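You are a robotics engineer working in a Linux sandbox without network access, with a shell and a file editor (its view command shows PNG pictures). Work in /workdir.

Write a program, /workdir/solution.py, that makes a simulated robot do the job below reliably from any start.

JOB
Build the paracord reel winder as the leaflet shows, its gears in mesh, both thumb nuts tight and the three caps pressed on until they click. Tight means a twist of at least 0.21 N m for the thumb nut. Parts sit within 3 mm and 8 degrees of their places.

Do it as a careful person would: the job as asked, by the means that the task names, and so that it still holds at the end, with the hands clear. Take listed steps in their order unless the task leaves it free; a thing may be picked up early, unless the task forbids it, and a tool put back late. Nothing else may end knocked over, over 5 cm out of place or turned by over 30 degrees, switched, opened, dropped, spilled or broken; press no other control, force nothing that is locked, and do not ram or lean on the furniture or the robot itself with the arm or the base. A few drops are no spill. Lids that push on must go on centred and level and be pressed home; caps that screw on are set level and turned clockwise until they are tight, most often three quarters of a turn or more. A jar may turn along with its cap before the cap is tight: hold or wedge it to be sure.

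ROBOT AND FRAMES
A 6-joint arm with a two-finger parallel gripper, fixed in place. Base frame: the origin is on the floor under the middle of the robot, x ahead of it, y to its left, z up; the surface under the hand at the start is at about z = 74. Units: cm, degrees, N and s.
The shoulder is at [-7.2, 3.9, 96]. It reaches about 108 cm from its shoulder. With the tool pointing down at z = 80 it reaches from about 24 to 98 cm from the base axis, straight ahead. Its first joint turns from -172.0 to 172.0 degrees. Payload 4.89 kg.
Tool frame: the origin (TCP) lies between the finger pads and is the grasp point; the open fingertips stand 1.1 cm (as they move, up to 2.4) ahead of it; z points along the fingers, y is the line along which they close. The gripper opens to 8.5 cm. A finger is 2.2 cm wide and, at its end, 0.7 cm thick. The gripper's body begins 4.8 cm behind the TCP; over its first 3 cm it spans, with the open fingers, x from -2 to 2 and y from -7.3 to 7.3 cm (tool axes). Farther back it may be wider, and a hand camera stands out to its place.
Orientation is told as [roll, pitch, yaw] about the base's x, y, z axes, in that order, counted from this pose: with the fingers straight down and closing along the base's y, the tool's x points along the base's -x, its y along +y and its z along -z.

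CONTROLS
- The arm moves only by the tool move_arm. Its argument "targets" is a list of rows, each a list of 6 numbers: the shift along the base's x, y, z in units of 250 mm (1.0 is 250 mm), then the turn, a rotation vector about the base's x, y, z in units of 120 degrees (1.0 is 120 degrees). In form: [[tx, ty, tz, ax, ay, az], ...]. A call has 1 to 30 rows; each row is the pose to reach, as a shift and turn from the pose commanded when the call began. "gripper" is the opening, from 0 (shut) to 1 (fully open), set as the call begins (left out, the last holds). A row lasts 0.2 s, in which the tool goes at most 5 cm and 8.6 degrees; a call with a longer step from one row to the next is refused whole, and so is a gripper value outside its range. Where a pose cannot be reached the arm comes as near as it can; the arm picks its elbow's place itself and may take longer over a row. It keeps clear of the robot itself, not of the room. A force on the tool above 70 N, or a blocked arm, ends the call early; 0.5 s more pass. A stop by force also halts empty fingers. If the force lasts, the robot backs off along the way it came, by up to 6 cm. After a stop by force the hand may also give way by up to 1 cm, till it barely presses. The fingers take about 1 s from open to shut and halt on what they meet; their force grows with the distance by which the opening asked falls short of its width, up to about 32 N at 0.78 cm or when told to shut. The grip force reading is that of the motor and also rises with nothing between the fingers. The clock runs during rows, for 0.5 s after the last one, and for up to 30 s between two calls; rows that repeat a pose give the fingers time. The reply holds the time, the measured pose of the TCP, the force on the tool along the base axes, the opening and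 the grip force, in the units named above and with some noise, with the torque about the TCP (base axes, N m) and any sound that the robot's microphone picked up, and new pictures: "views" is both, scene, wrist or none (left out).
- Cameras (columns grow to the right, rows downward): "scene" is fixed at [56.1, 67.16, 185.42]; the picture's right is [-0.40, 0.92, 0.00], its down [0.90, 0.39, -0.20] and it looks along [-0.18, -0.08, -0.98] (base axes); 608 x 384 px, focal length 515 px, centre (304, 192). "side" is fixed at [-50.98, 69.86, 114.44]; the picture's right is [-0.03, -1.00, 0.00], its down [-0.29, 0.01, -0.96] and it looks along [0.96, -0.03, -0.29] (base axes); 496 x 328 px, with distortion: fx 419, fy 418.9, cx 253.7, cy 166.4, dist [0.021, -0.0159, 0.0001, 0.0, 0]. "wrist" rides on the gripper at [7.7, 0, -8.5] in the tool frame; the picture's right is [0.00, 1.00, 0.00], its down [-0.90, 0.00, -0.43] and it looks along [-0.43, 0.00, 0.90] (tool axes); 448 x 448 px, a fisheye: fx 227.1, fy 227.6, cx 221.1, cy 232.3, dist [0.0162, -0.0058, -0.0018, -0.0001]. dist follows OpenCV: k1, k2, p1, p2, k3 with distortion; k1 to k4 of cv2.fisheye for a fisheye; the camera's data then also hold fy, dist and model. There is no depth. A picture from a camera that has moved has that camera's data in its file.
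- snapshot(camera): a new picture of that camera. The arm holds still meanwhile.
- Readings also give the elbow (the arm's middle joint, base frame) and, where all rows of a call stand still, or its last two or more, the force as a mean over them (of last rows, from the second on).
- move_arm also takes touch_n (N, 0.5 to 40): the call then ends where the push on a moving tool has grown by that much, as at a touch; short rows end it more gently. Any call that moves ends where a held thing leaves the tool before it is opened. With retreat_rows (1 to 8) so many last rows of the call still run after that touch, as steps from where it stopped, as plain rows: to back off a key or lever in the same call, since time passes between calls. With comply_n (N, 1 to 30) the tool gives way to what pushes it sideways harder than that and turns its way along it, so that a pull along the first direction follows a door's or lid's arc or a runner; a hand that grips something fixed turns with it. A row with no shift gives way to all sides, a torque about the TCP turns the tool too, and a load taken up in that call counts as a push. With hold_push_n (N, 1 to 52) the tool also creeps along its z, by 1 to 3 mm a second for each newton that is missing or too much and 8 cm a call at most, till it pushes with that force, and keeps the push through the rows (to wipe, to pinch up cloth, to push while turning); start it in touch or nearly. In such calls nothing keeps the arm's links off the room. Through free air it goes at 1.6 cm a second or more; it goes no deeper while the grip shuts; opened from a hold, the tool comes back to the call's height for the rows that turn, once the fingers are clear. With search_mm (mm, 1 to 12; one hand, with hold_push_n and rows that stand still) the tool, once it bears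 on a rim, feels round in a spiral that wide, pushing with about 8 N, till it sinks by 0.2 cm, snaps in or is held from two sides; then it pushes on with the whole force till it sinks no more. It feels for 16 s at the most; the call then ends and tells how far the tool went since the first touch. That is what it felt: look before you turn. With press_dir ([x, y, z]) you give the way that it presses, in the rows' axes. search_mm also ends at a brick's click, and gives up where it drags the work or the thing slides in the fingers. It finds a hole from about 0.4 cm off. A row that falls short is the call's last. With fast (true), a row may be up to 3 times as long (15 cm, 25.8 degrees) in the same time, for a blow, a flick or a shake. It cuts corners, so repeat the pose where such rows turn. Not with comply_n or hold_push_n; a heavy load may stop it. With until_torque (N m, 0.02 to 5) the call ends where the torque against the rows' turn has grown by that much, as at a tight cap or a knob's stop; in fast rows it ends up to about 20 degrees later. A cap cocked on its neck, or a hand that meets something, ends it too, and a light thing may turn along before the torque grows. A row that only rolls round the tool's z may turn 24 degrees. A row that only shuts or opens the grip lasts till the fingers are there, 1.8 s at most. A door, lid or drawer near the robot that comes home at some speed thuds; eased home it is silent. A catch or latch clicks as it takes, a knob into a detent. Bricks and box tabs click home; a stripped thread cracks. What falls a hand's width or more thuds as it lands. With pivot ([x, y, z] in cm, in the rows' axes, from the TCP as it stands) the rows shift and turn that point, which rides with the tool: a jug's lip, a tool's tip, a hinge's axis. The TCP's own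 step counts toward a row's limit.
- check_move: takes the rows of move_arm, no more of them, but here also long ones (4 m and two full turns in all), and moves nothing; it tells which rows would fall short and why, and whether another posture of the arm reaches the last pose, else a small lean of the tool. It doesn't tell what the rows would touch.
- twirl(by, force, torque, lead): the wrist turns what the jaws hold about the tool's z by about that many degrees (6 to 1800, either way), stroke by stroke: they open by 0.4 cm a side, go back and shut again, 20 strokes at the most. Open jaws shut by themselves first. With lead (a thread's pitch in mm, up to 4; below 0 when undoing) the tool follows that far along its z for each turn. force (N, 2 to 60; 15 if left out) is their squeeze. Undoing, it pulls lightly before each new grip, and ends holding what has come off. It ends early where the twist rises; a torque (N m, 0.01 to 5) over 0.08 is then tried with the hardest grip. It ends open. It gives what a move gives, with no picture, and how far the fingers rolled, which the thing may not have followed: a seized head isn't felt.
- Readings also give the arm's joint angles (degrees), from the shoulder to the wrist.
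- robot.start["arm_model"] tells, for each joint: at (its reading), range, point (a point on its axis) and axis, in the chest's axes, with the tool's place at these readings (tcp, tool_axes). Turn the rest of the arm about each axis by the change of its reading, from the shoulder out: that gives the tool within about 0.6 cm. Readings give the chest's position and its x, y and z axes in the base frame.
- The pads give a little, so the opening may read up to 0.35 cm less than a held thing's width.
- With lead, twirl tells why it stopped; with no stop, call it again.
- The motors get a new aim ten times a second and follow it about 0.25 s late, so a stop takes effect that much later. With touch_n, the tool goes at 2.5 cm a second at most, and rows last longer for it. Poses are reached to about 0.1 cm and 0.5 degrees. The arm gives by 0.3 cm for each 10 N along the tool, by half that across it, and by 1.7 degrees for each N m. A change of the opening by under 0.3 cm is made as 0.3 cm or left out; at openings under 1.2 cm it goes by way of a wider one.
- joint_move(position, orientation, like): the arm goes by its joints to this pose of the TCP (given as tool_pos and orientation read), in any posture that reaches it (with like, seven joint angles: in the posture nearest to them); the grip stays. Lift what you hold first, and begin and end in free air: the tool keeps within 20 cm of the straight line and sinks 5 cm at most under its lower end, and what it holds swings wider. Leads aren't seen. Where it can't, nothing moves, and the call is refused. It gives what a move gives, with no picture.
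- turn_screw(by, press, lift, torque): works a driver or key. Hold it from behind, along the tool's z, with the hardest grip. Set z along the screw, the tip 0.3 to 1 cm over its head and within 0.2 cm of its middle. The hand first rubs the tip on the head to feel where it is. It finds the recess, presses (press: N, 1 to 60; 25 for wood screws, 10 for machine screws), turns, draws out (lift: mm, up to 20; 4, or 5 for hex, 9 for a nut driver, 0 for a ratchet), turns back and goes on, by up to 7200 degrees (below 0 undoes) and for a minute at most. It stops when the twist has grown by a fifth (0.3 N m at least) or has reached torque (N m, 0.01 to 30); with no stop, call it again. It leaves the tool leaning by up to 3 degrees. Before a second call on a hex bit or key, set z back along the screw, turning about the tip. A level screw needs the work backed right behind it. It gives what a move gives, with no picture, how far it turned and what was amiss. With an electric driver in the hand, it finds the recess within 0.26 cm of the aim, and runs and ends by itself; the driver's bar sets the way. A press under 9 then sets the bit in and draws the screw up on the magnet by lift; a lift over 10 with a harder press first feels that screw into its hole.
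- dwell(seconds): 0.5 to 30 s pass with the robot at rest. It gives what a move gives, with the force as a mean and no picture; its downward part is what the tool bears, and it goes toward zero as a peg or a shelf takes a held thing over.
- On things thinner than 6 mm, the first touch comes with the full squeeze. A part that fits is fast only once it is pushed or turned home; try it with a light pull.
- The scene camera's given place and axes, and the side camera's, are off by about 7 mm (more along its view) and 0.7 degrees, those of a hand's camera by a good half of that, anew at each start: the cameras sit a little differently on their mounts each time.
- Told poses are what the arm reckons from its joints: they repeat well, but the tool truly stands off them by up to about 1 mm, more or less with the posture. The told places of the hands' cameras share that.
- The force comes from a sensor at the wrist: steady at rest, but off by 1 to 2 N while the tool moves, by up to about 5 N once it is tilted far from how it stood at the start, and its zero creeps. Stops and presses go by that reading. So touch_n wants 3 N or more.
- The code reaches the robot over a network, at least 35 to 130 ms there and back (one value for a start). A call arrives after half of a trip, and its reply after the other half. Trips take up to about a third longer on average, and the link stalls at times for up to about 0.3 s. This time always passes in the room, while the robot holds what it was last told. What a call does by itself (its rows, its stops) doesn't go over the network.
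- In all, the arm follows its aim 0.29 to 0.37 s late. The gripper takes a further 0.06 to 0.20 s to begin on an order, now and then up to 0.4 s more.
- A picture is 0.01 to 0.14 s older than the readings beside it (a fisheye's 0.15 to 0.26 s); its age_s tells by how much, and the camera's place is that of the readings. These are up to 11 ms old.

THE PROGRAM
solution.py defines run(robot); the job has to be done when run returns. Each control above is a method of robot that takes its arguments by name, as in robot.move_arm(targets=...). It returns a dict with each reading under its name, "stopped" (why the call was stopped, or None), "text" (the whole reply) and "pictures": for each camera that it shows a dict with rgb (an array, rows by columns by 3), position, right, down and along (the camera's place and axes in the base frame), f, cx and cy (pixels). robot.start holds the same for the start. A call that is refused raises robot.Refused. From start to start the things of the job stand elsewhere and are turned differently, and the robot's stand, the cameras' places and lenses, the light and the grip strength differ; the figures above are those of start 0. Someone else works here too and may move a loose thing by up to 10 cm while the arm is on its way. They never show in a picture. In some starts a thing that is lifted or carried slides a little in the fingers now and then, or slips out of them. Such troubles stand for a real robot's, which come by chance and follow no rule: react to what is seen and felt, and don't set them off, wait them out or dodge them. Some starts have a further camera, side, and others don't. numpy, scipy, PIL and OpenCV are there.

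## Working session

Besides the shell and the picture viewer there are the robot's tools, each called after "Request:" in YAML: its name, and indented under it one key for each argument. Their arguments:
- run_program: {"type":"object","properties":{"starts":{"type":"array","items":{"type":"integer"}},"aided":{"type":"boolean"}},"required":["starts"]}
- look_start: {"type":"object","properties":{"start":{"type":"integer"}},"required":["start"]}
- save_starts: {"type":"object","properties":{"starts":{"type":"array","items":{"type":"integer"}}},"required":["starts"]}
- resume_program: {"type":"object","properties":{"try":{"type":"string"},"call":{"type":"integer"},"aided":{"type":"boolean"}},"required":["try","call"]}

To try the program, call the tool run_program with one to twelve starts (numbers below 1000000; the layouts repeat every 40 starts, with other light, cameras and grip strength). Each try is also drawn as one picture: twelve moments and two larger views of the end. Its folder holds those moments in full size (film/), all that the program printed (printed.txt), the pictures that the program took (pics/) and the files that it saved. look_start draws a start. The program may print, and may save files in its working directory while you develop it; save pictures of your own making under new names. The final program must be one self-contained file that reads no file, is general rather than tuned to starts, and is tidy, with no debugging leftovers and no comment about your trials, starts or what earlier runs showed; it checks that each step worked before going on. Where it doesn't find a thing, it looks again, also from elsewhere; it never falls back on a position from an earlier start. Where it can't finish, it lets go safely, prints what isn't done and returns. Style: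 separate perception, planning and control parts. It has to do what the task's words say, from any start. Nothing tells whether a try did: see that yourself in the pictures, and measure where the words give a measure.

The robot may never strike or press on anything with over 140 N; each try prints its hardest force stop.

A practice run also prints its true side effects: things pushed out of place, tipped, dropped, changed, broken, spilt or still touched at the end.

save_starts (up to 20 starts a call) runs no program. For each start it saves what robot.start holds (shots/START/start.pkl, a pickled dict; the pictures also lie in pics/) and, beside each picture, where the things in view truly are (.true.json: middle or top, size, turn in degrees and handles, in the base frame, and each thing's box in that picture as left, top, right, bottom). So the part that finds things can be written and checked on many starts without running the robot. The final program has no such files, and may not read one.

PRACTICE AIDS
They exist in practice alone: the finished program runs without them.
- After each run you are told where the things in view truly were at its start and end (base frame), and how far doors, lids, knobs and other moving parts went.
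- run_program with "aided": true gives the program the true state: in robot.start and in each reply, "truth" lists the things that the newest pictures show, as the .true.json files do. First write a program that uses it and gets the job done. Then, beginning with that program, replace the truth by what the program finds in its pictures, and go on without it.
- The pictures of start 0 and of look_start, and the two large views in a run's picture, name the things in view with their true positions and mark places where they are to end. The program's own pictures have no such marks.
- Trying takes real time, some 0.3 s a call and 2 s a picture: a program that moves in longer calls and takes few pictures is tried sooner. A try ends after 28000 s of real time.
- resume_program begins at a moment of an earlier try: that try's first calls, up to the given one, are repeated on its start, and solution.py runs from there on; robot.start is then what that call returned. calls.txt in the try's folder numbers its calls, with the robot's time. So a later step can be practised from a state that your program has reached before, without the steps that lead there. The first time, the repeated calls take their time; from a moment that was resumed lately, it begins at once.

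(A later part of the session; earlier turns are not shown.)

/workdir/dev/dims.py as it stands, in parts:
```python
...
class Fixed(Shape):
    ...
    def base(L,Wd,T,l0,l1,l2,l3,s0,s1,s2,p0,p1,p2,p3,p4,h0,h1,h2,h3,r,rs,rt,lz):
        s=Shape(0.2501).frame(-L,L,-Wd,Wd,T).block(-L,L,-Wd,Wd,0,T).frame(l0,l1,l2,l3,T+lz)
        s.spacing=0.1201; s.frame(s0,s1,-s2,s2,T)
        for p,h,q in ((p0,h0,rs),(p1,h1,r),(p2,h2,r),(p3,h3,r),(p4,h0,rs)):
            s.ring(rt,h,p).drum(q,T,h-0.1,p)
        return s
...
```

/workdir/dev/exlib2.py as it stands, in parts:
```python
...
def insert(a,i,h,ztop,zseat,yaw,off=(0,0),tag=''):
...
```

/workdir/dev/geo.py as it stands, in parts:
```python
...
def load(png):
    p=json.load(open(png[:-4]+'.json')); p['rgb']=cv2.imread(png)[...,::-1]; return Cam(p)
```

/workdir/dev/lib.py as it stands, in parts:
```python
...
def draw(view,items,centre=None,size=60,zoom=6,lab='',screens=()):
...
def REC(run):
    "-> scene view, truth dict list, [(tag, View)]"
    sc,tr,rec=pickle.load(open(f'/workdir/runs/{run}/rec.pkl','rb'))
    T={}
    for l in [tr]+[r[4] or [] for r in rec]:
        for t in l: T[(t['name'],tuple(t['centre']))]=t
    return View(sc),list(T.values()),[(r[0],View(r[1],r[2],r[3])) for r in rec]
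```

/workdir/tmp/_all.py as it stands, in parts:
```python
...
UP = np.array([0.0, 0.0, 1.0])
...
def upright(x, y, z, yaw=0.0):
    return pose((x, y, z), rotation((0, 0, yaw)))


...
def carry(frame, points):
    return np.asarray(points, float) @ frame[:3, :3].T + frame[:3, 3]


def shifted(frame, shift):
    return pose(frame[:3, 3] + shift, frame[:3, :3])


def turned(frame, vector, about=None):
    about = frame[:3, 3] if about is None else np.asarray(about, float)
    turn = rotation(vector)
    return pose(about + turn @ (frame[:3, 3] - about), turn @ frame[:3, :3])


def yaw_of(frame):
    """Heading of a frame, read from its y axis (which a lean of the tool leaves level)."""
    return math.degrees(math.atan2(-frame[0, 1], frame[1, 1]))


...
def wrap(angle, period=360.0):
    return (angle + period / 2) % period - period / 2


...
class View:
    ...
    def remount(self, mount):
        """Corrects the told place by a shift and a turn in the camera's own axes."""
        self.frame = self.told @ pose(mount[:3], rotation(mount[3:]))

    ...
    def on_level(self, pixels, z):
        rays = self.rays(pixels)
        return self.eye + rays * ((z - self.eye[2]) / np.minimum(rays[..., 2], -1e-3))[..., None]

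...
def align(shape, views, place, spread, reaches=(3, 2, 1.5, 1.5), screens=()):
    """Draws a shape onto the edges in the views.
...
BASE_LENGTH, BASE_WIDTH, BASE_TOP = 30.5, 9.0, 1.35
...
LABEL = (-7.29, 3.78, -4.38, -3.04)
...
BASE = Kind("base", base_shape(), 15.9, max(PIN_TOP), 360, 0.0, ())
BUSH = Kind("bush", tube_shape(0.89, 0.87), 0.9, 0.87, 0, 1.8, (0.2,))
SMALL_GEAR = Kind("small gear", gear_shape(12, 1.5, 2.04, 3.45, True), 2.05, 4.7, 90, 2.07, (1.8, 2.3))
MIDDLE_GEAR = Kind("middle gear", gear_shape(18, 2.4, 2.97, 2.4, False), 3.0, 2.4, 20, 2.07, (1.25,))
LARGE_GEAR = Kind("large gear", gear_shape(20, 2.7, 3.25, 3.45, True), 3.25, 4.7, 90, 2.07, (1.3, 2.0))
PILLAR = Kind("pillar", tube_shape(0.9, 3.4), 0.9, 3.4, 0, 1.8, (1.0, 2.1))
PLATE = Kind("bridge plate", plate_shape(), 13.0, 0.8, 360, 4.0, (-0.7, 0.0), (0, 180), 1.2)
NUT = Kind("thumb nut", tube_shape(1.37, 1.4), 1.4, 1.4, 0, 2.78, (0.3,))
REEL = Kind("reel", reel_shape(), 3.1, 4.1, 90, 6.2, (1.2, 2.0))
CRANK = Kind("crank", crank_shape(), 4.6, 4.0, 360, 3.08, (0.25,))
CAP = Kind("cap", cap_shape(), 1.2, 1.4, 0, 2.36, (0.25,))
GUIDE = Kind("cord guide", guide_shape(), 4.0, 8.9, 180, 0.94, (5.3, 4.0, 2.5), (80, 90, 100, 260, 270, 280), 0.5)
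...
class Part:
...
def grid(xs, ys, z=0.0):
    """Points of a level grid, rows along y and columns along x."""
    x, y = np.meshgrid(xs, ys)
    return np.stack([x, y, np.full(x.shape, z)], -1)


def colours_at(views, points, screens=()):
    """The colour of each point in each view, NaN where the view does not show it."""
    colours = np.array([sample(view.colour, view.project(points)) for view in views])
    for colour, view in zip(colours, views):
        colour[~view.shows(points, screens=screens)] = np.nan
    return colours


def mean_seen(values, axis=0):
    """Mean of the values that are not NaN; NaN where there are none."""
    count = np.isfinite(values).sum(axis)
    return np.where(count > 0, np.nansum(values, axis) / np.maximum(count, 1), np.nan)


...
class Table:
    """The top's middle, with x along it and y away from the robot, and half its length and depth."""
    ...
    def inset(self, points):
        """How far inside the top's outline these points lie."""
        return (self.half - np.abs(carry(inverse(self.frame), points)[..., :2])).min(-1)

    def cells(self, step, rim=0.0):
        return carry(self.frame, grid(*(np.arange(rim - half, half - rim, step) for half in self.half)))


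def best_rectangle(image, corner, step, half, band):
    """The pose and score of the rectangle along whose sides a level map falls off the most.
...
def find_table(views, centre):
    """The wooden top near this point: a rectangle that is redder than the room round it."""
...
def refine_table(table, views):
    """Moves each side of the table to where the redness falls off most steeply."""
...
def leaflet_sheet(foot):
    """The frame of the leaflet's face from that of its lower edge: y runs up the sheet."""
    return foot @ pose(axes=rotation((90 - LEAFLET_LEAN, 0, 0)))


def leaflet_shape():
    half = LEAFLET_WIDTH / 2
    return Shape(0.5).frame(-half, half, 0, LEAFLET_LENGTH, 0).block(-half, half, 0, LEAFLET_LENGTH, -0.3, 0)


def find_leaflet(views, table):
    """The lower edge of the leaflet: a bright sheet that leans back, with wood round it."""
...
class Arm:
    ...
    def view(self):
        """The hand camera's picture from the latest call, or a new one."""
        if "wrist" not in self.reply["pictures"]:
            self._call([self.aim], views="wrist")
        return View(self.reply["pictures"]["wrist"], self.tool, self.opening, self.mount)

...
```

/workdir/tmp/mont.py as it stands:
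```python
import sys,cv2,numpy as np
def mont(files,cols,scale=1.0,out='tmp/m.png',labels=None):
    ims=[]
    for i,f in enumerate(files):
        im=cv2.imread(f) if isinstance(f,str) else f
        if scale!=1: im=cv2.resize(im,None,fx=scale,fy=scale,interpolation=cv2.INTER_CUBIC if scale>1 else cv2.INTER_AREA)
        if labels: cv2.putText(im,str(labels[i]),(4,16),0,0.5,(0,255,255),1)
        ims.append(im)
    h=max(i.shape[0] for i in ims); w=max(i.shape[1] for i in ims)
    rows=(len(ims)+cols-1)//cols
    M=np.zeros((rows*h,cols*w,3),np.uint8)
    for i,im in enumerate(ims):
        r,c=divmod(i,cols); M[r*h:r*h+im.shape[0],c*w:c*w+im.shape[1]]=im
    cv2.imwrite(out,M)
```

View /workdir/tmp/m.png

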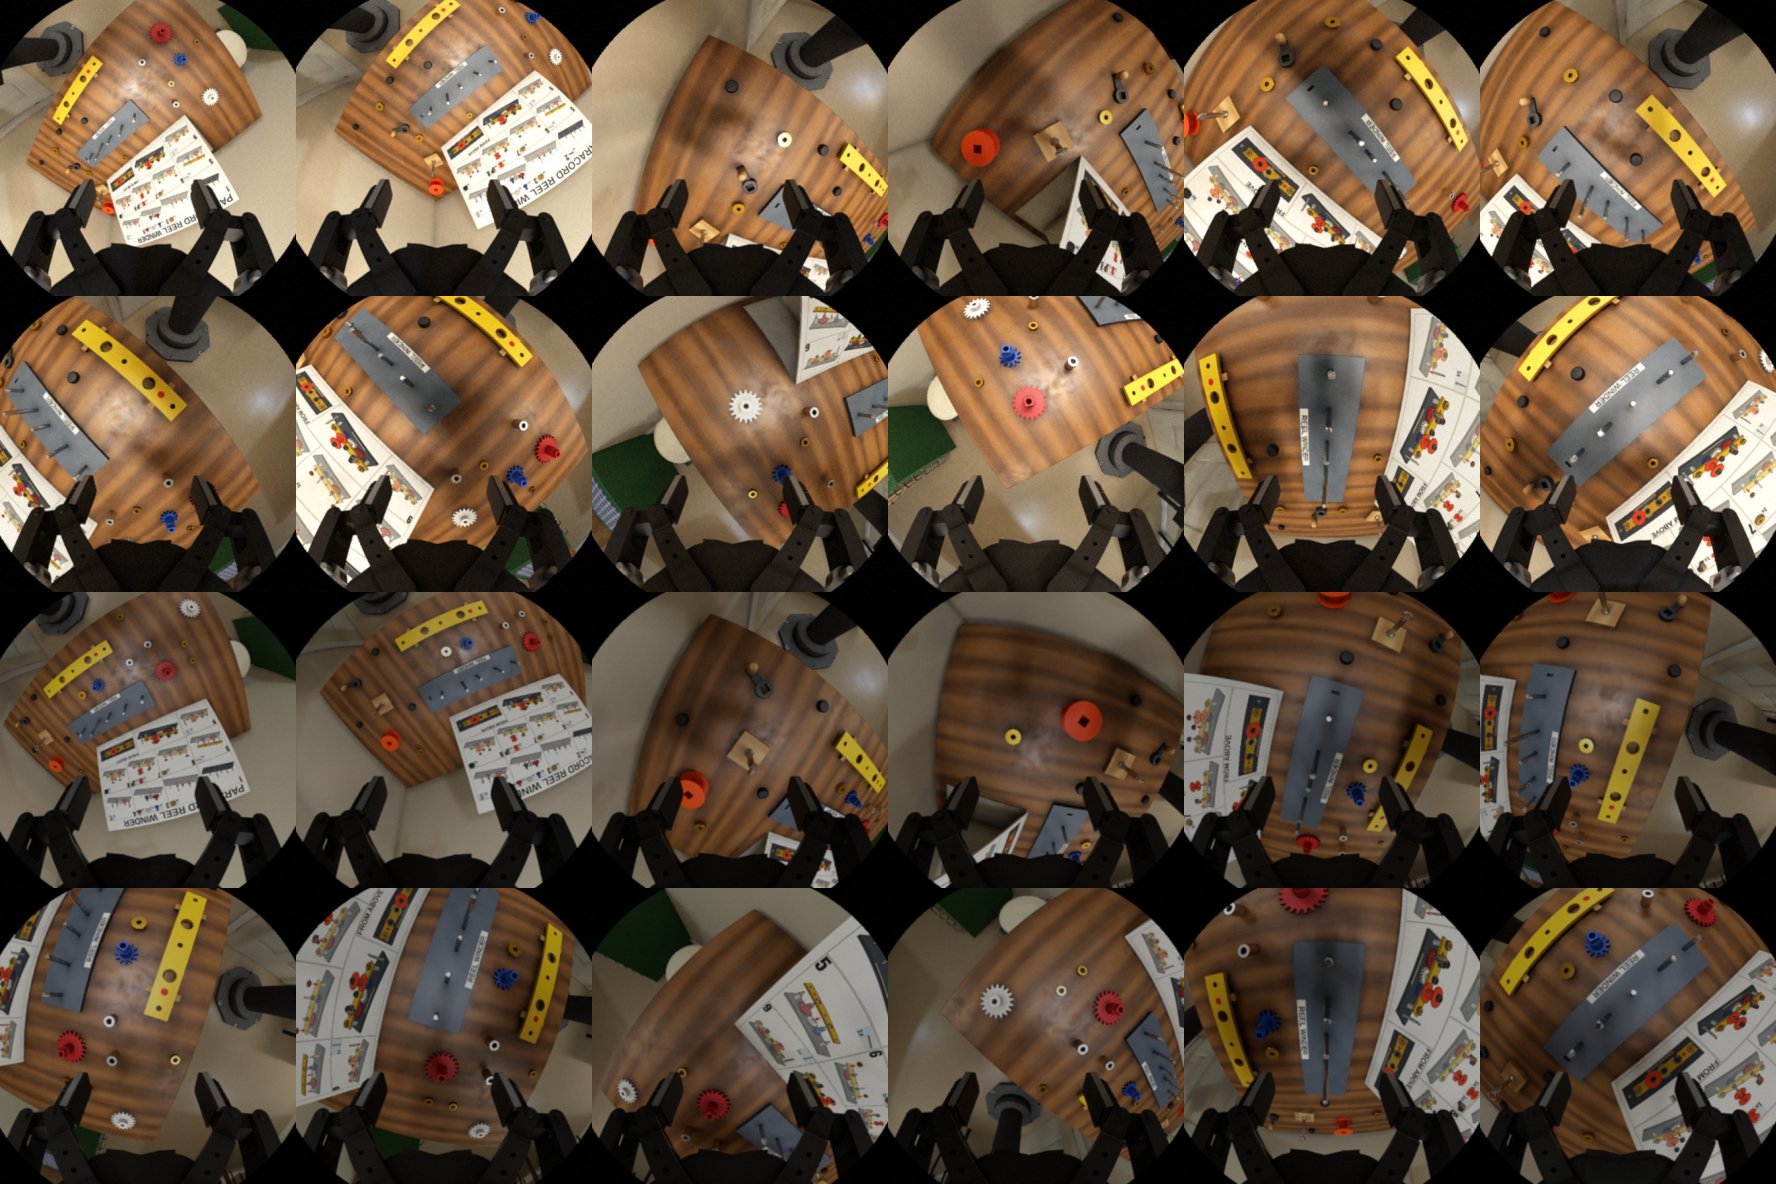

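```bash
cd /workdir && cat > src/35_parts.py <<'EOF'
# ----------------------------------------------------------------------------------------------
# Perception: the base and the loose parts
# ----------------------------------------------------------------------------------------------


def square_cells(table, step, z):
    """A square grid along the robot's axes that covers the table, at this height over it."""
    reach = np.linalg.norm(table.half)
    return grid(*(np.arange(-reach, reach, step) + c for c in table.frame[:2, 3]), table.z + z)


def slide(frame, values):
    """The frame moved over the table by (x, y, yaw)."""
    return turned(shifted(frame, (values[0], values[1], 0.0)), (0.0, 0.0, values[2]))


def find_base(views, table, screens):
    """The base: a grey rectangle on the wood, with its white label on the -y side."""
    points = square_cells(table, 0.5, BASE_TOP)
    redness = mean_seen(colours_at(views, points, screens))[..., 0].astype(np.float32)
    redness[table.inset(points) < 0] = np.nan
    score, frame = best_rectangle(-redness, points[0, 0], 0.5, np.array([BASE_LENGTH, BASE_WIDTH]) / 2, 0.8)
    if score < 0.1:
        return None
    label = grid(np.arange(LABEL[0], LABEL[1], 0.25), np.arange(LABEL[2] + 0.3, LABEL[3], 0.25), BASE_TOP).reshape(-1, 3)
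    frames = [shifted(turned(frame, (0, 0, turn)), -BASE_TOP * UP) for turn in (0, 180)]
    return max(frames, key=lambda option: np.nan_to_num(mean_seen(colours_at(views, carry(option, label))[..., 2].ravel())))


def calibrate(views, base):
    """How the hand camera sits on its mount, and the base's exact pose, from views of the base."""
    def place(values, view):
        view.remount(values[3:])
        return slide(base, values)

    values, support = align(BASE.shape, views, place, (1, 1, 3) + (0.5,) * 6, reaches=(9, 7, 5, 4, 3, 2, 1.5, 1.5))
    return values[3:], slide(base, values), support
EOF
cat > tmp/t.py <<'EOF'
import sys,time; sys.path.insert(0,'dev')
from lib import *
ims=[]
for i in (2,3,12,19,24,30):
    sc,T,vs=REC(f'015_start{i}'); W=[v for _,v in vs]
    table=find_table([sc],sc.on_level(sc.centre,74)); t0=time.time()
    L=find_leaflet(W[:2],table); scr=[(leaflet_shape(),leaflet_sheet(L))]
    B=find_base(W[:10],table,scr); t1=time.time()
    m,B2,sup=calibrate(W[10:],B); t2=time.time()
    for v in W: v.remount(m)
    t2=refine_table(table,W[:10])
    b=[t for t in T if t['name']=='winder base'][0]
    print(i,B[:2,3]-b['centre'][:2],B2[:2,3]-b['centre'][:2],round(wrap(yaw_of(B2)-b['yaw']),2),m,round(sup,2),'%.1f %.1f'%(t1-t0,time.time()-t1),t2.half*2,t2.frame[:2,3]-table.frame[:2,3],round(yaw_of(t2.frame),1))
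    pickle.dump((t2,L,B2,m),open(f'tmp/site{i}.pkl','wb')) if 0 else np.save(f'tmp/site{i}.npy',np.array([t2.frame,t2.half,L,B2,m],object))
    if i in (2,24): ims+=[draw(v,[(BASE.shape,B2)],B2[:3,3],170,2.4) for v in W[11:13]]
mont(ims,2,1,'tmp/m.png')
EOF
python3 tmp/t.py
```

```text
2 [0.374 0.173] [ 0.047 -0.059] -0.48 [ 0.261 -0.035 -0.678  0.191 -0.011  0.237] 0.84 2.7 0.6 [91.5  57.25] [0.798 0.97 ] -45.2
3 [-0.134 -0.664] [-0.014 -0.05 ] -0.1 [ 0.608  0.451 -0.157 -0.286 -0.046  0.172] 0.85 2.2 0.6 [91.75 57.5 ] [-1.248  0.878] -90.1
12 [-0.448 -0.424] [0.031 0.029] 0.61 [ 0.273  0.589 -0.512  0.216  0.501  0.032] 0.87 2.1 0.6 [91.5 57.5] [-0.442 -0.265] -135.0
19 [-0.179 -0.028] [-0.126 -0.019] 0.3 [ 0.146  0.3   -0.172  0.093 -0.04  -0.069] 0.84 2.1 0.6 [91.75 57.5 ] [0. 0.] -45.2
24 [0.22  0.353] [0.034 0.046] 0.19 [ 0.221 -0.215  0.624  0.039  0.312  0.196] 0.83 2.0 0.5 [91.75 57.5 ] [-0.357 -1.06 ] -45.2
30 [0.098 0.3  ] [-0.005  0.001] -0.09 [-0.301 -0.181 -0.438 -0.083  0.355 -0.099] 0.83 2.2 0.7 [91.5 57.5] [-0.349  1.592] -45.2
```

View /workdir/tmp/m.png

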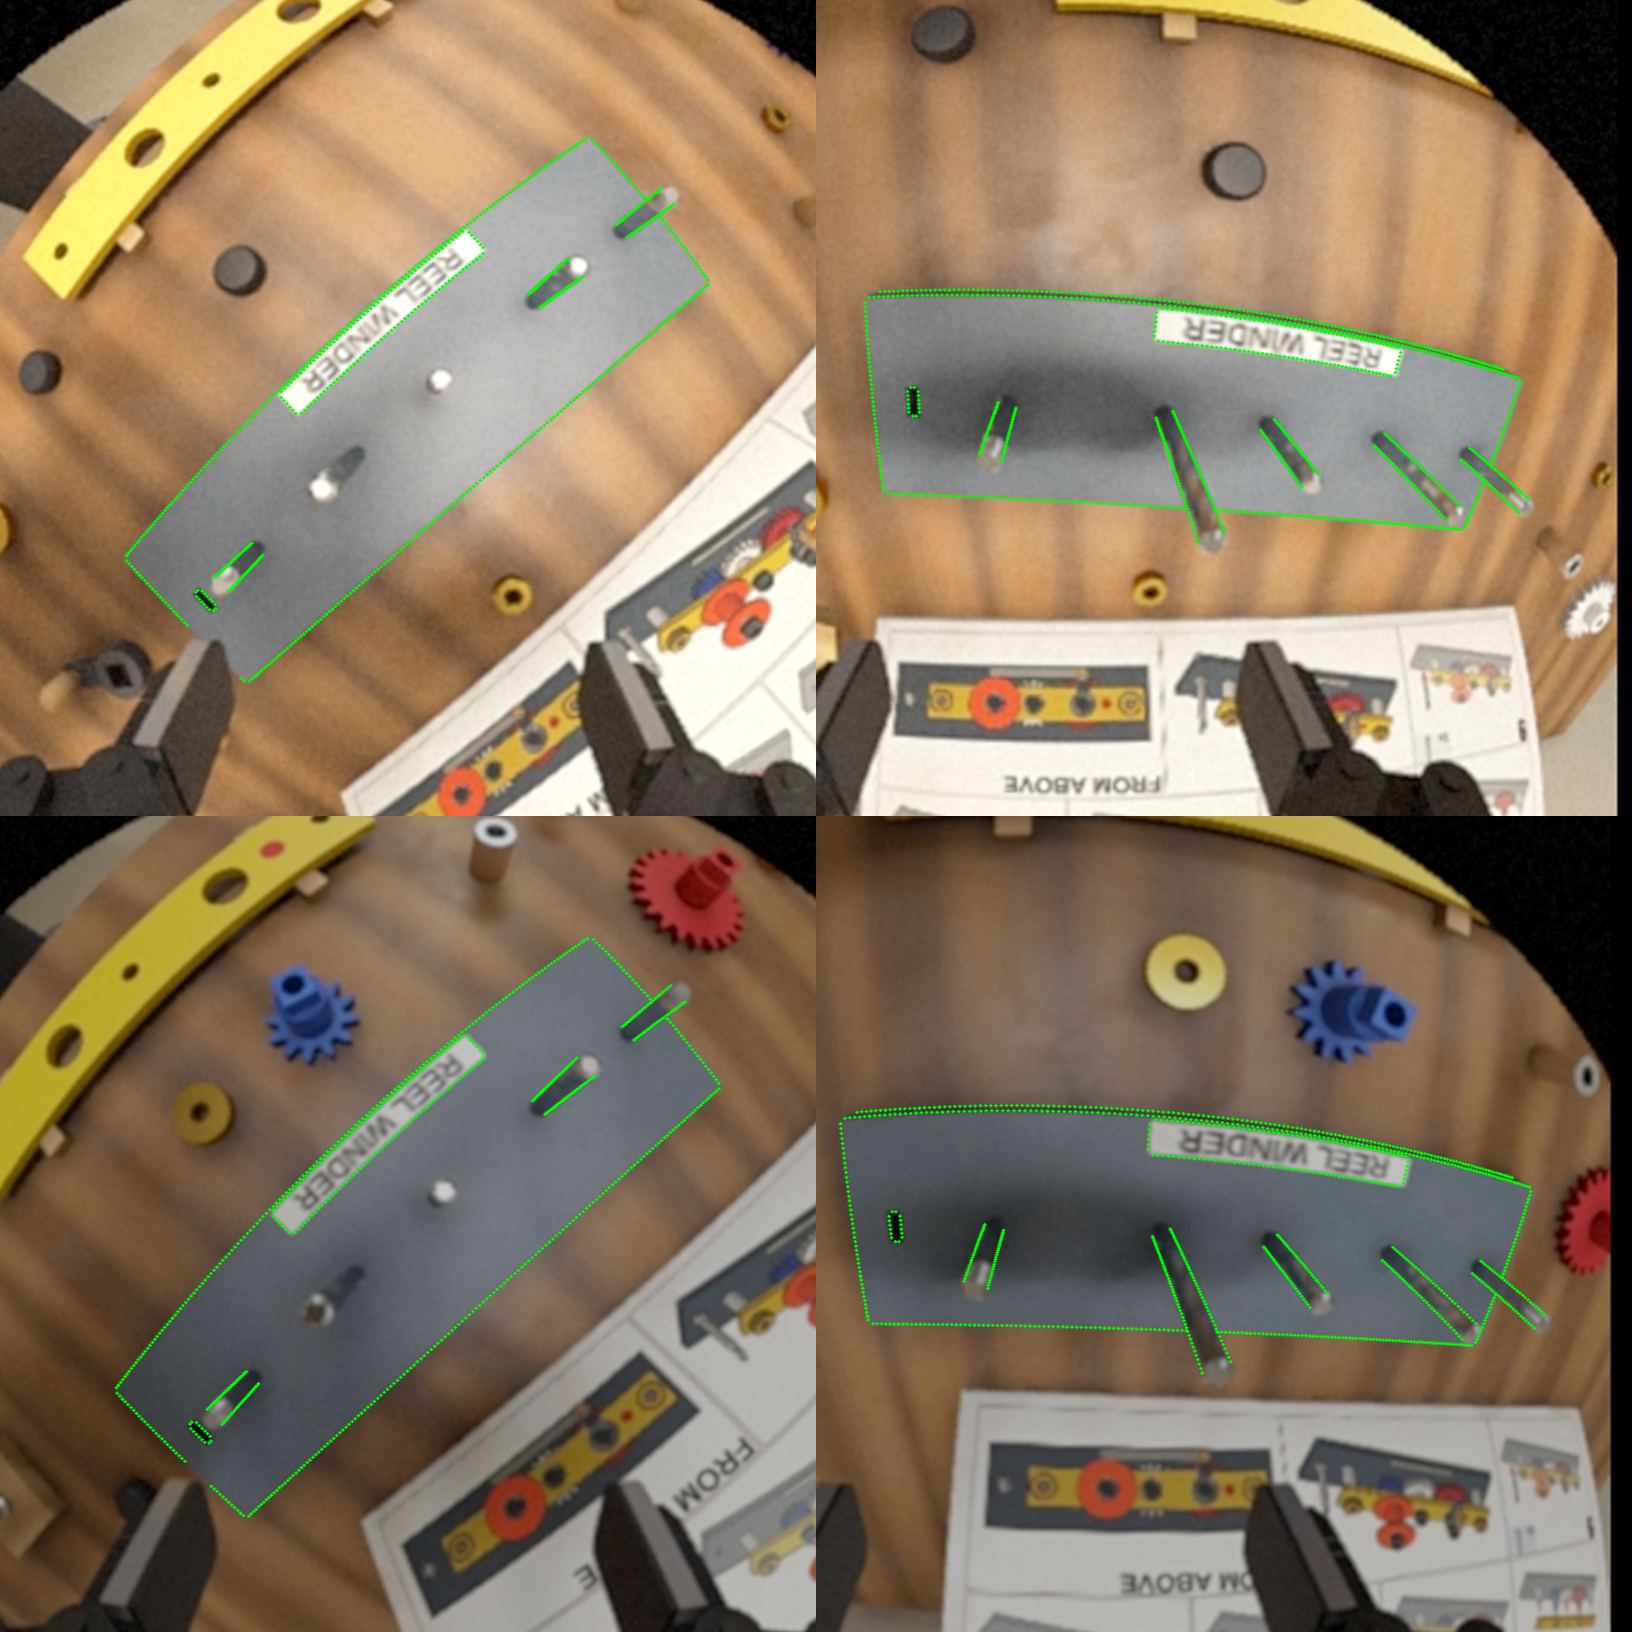

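```bash
cd /workdir && cat >> dev/lib.py <<'EOF'
def SITE(run):
    "calibrated survey: table, leaflet, base, views, truth"
    sc,T,vs=REC(run); W=[v for _,v in vs]; f=f'/workdir/runs/{run}/site.pkl'
    if not os.path.exists(f):
        table=find_table([sc],sc.on_level(sc.centre,74)); L=find_leaflet(W[:2],table); scr=[(leaflet_shape(),leaflet_sheet(L))]
        m,B,_=calibrate(W[10:],find_base(W[:10],table,scr))
        for v in W: v.remount(m)
        table=refine_table(table,W[:10]); pickle.dump((table.frame,table.half,L,B,m),open(f,'wb'))
    fr,h,L,B,m=pickle.load(open(f,'rb'))
    for v in W: v.remount(m)
    return Table(fr,h),L,B,W,T
NAMES={'shaft bush':BUSH,'large gear':LARGE_GEAR,'middle gear':MIDDLE_GEAR,'small gear':SMALL_GEAR,'pillar':PILLAR,'bridge plate':PLATE,'crank':CRANK,'winder reel':REEL,'cord guide':GUIDE,'shaft cap':CAP,'thumb nut':NUT,'winder base':BASE}
def true_part(t):
    k=NAMES[t['name']]; fr=upright(*t['centre'][:2],74+k.rest,t['yaw'])
    return Part(k,fr@upright(1.53,0,0) if k is CRANK else fr)
EOF
cat > tmp/t.py <<'EOF'
import sys,time; sys.path.insert(0,'dev')
from lib import *
ims=[]
for i in (2,30):
    table,L,B,W,T=SITE(f'015_start{i}'); scr=[(leaflet_shape(),leaflet_sheet(L))]
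    for z in (1.1,3.4):
        P=table.cells(0.2)+z*UP
        C=colours_at(W[2:10],P,scr)
        C-=np.nanmedian(C.reshape(len(C),-1,3),1)[:,None,None]
        w=np.array([((v.eye-P)[...,2]/np.linalg.norm(v.eye-P,axis=-1))**6 for v in W[2:10]])*np.isfinite(C[...,0])
        F=np.nansum(C*w[...,None],0)/np.maximum(w.sum(0),1e-6)[...,None]
        for ch in (F[...,1]-1.3*F[...,0],F[...,0]*1.5,F[...,2]*.7): ims.append(cv2.applyColorMap(np.clip(128+ch*200,0,255).astype(np.uint8),cv2.COLORMAP_TURBO)[::-1].copy())
mont(ims,3,1.2,'tmp/m.png')
EOF
python3 tmp/t.py
```

```text
(no output)
```

View /workdir/tmp/m.png

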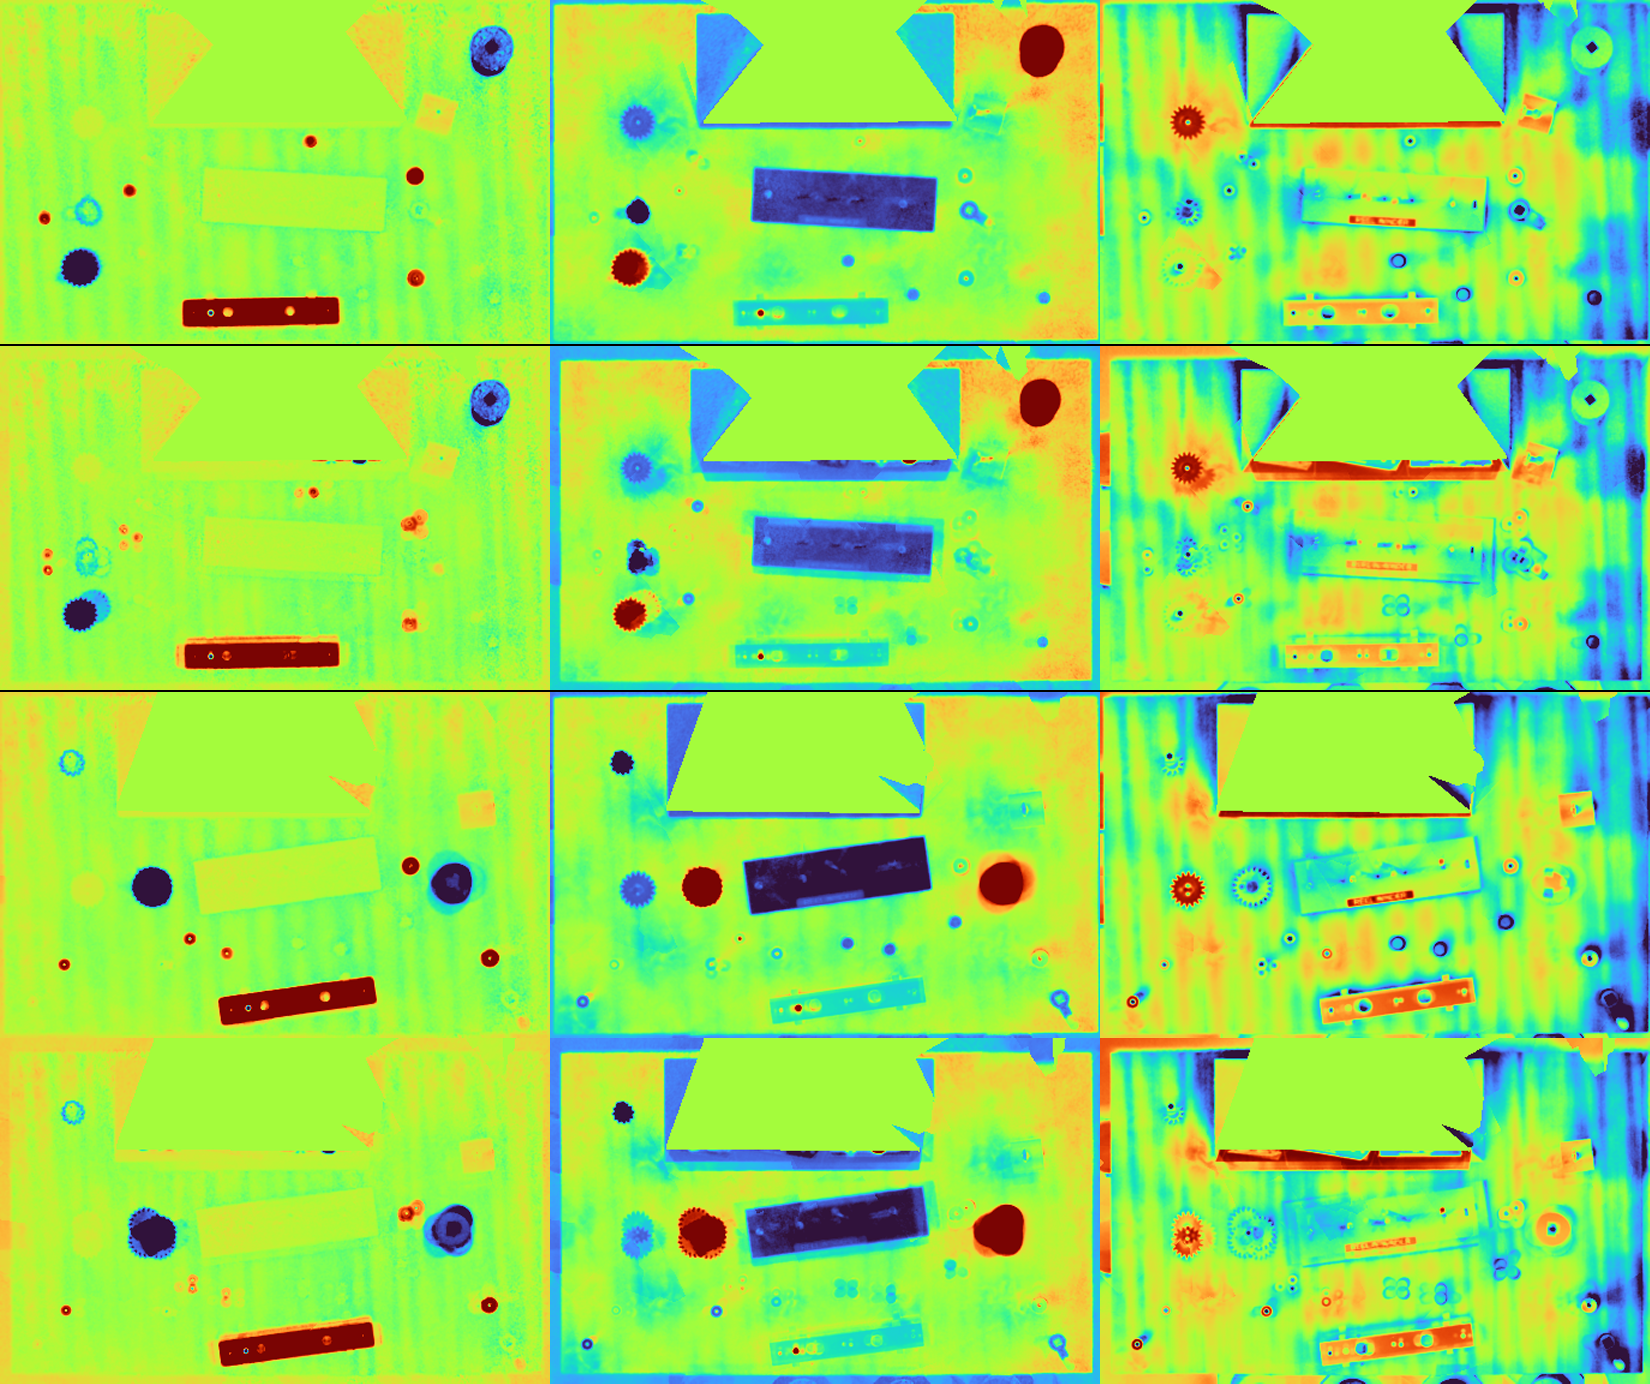

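```bash
cd /workdir && ls -la . src dev && cat build.sh && wc -l src/*.py
```

```text
.:
total 88
drwxr-xr-x  9 agent agent  4096 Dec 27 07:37 .
drwxr-xr-x 22 root  root   4096 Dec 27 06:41 ..
-rwxr-xr-x  1 agent agent   358 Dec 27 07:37 build.sh
drwxr-xr-x  2 agent agent  4096 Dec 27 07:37 dev
drwxr-xr-x  2 agent agent  4096 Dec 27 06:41 pics
drwxr-xr-x 20 agent agent  4096 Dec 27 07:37 runs
drwxr-xr-x 42 agent agent  4096 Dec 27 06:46 shots
-rw-r--r--  1 agent agent 44947 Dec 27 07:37 solution.py
drwxr-xr-x  2 agent agent  4096 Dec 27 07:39 src
drwxr-xr-x  3 agent agent  4096 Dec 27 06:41 start0
drwxr-xr-x  2 agent agent  4096 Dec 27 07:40 tmp

dev:
total 96
drwxr-xr-x 2 agent agent 4096 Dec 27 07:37 .
drwxr-xr-x 9 agent agent 4096 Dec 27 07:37 ..
-rw-r--r-- 1 agent agent 1057 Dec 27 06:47 armlib.py
-rw-r--r-- 1 agent agent 3088 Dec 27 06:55 ba.py
-rw-r--r-- 1 agent agent 2315 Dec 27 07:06 col.py
-rw-r--r-- 1 agent agent 3169 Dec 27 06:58 dims.py
-rw-r--r-- 1 agent agent 3022 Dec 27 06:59 dims2.py
-rw-r--r-- 1 agent agent 1655 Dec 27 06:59 dims3.py
-rw-r--r-- 1 agent agent 1068 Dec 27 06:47 ex1.py
-rw-r--r-- 1 agent agent 1763 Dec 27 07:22 ex10.py
-rw-r--r-- 1 agent agent 2088 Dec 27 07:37 ex11.py
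-rw-r--r-- 1 agent agent 1852 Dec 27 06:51 ex2.py
-rw-r--r-- 1 agent agent 1482 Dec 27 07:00 ex3.py
-rw-r--r-- 1 agent agent 1614 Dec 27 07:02 ex4.py
-rw-r--r-- 1 agent agent  954 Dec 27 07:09 ex5.py
-rw-r--r-- 1 agent agent 1750 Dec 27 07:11 ex6.py
-rw-r--r-- 1 agent agent  392 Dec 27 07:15 ex7.py
-rw-r--r-- 1 agent agent  736 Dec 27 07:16 ex8.py
-rw-r--r-- 1 agent agent  938 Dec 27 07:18 ex9.py
-rw-r--r-- 1 agent agent 1953 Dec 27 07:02 exlib.py
-rw-r--r-- 1 agent agent 1161 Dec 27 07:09 exlib2.py
-rw-r--r-- 1 agent agent 2233 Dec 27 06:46 geo.py
-rw-r--r-- 1 agent agent 2672 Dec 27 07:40 lib.py
-rw-r--r-- 1 agent agent 1175 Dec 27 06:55 meas.py

src:
total 72
drwxr-xr-x 2 agent agent  4096 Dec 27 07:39 .
drwxr-xr-x 9 agent agent  4096 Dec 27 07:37 ..
-rw-r--r-- 1 agent agent   500 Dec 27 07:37 00_head.py
-rw-r--r-- 1 agent agent  2289 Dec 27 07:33 10_geometry.py
-rw-r--r-- 1 agent agent  1543 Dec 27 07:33 15_gripper.py
-rw-r--r-- 1 agent agent 12926 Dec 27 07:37 20_camera.py
-rw-r--r-- 1 agent agent  5752 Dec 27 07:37 25_kit.py
-rw-r--r-- 1 agent agent  6249 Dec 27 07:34 30_site.py
-rw-r--r-- 1 agent agent  1862 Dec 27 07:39 35_parts.py
-rw-r--r-- 1 agent agent  9873 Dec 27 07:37 50_planning.py
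-rw-r--r-- 1 agent agent  3711 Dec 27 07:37 60_control.py
#!/bin/bash
# build.sh [extra files]: concatenates the sources (and a dev file) into solution.py
cd /workdir; python3 - "$@" <<'PY'
import sys,glob
fs=sorted(glob.glob('src/*.py'))+sys.argv[1:]
open('solution.py','w').write('\n\n\n'.join(open(f).read().strip('\n') for f in fs)+'\n')
PY
python3 -c "import ast;ast.parse(open('/workdir/solution.py').read())"
   15 src/00_head.py
   80 src/10_geometry.py
   30 src/15_gripper.py
  256 src/20_camera.py
  139 src/25_kit.py
  129 src/30_site.py
   37 src/35_parts.py
  183 src/50_planning.py
   78 src/60_control.py
  947 total
```

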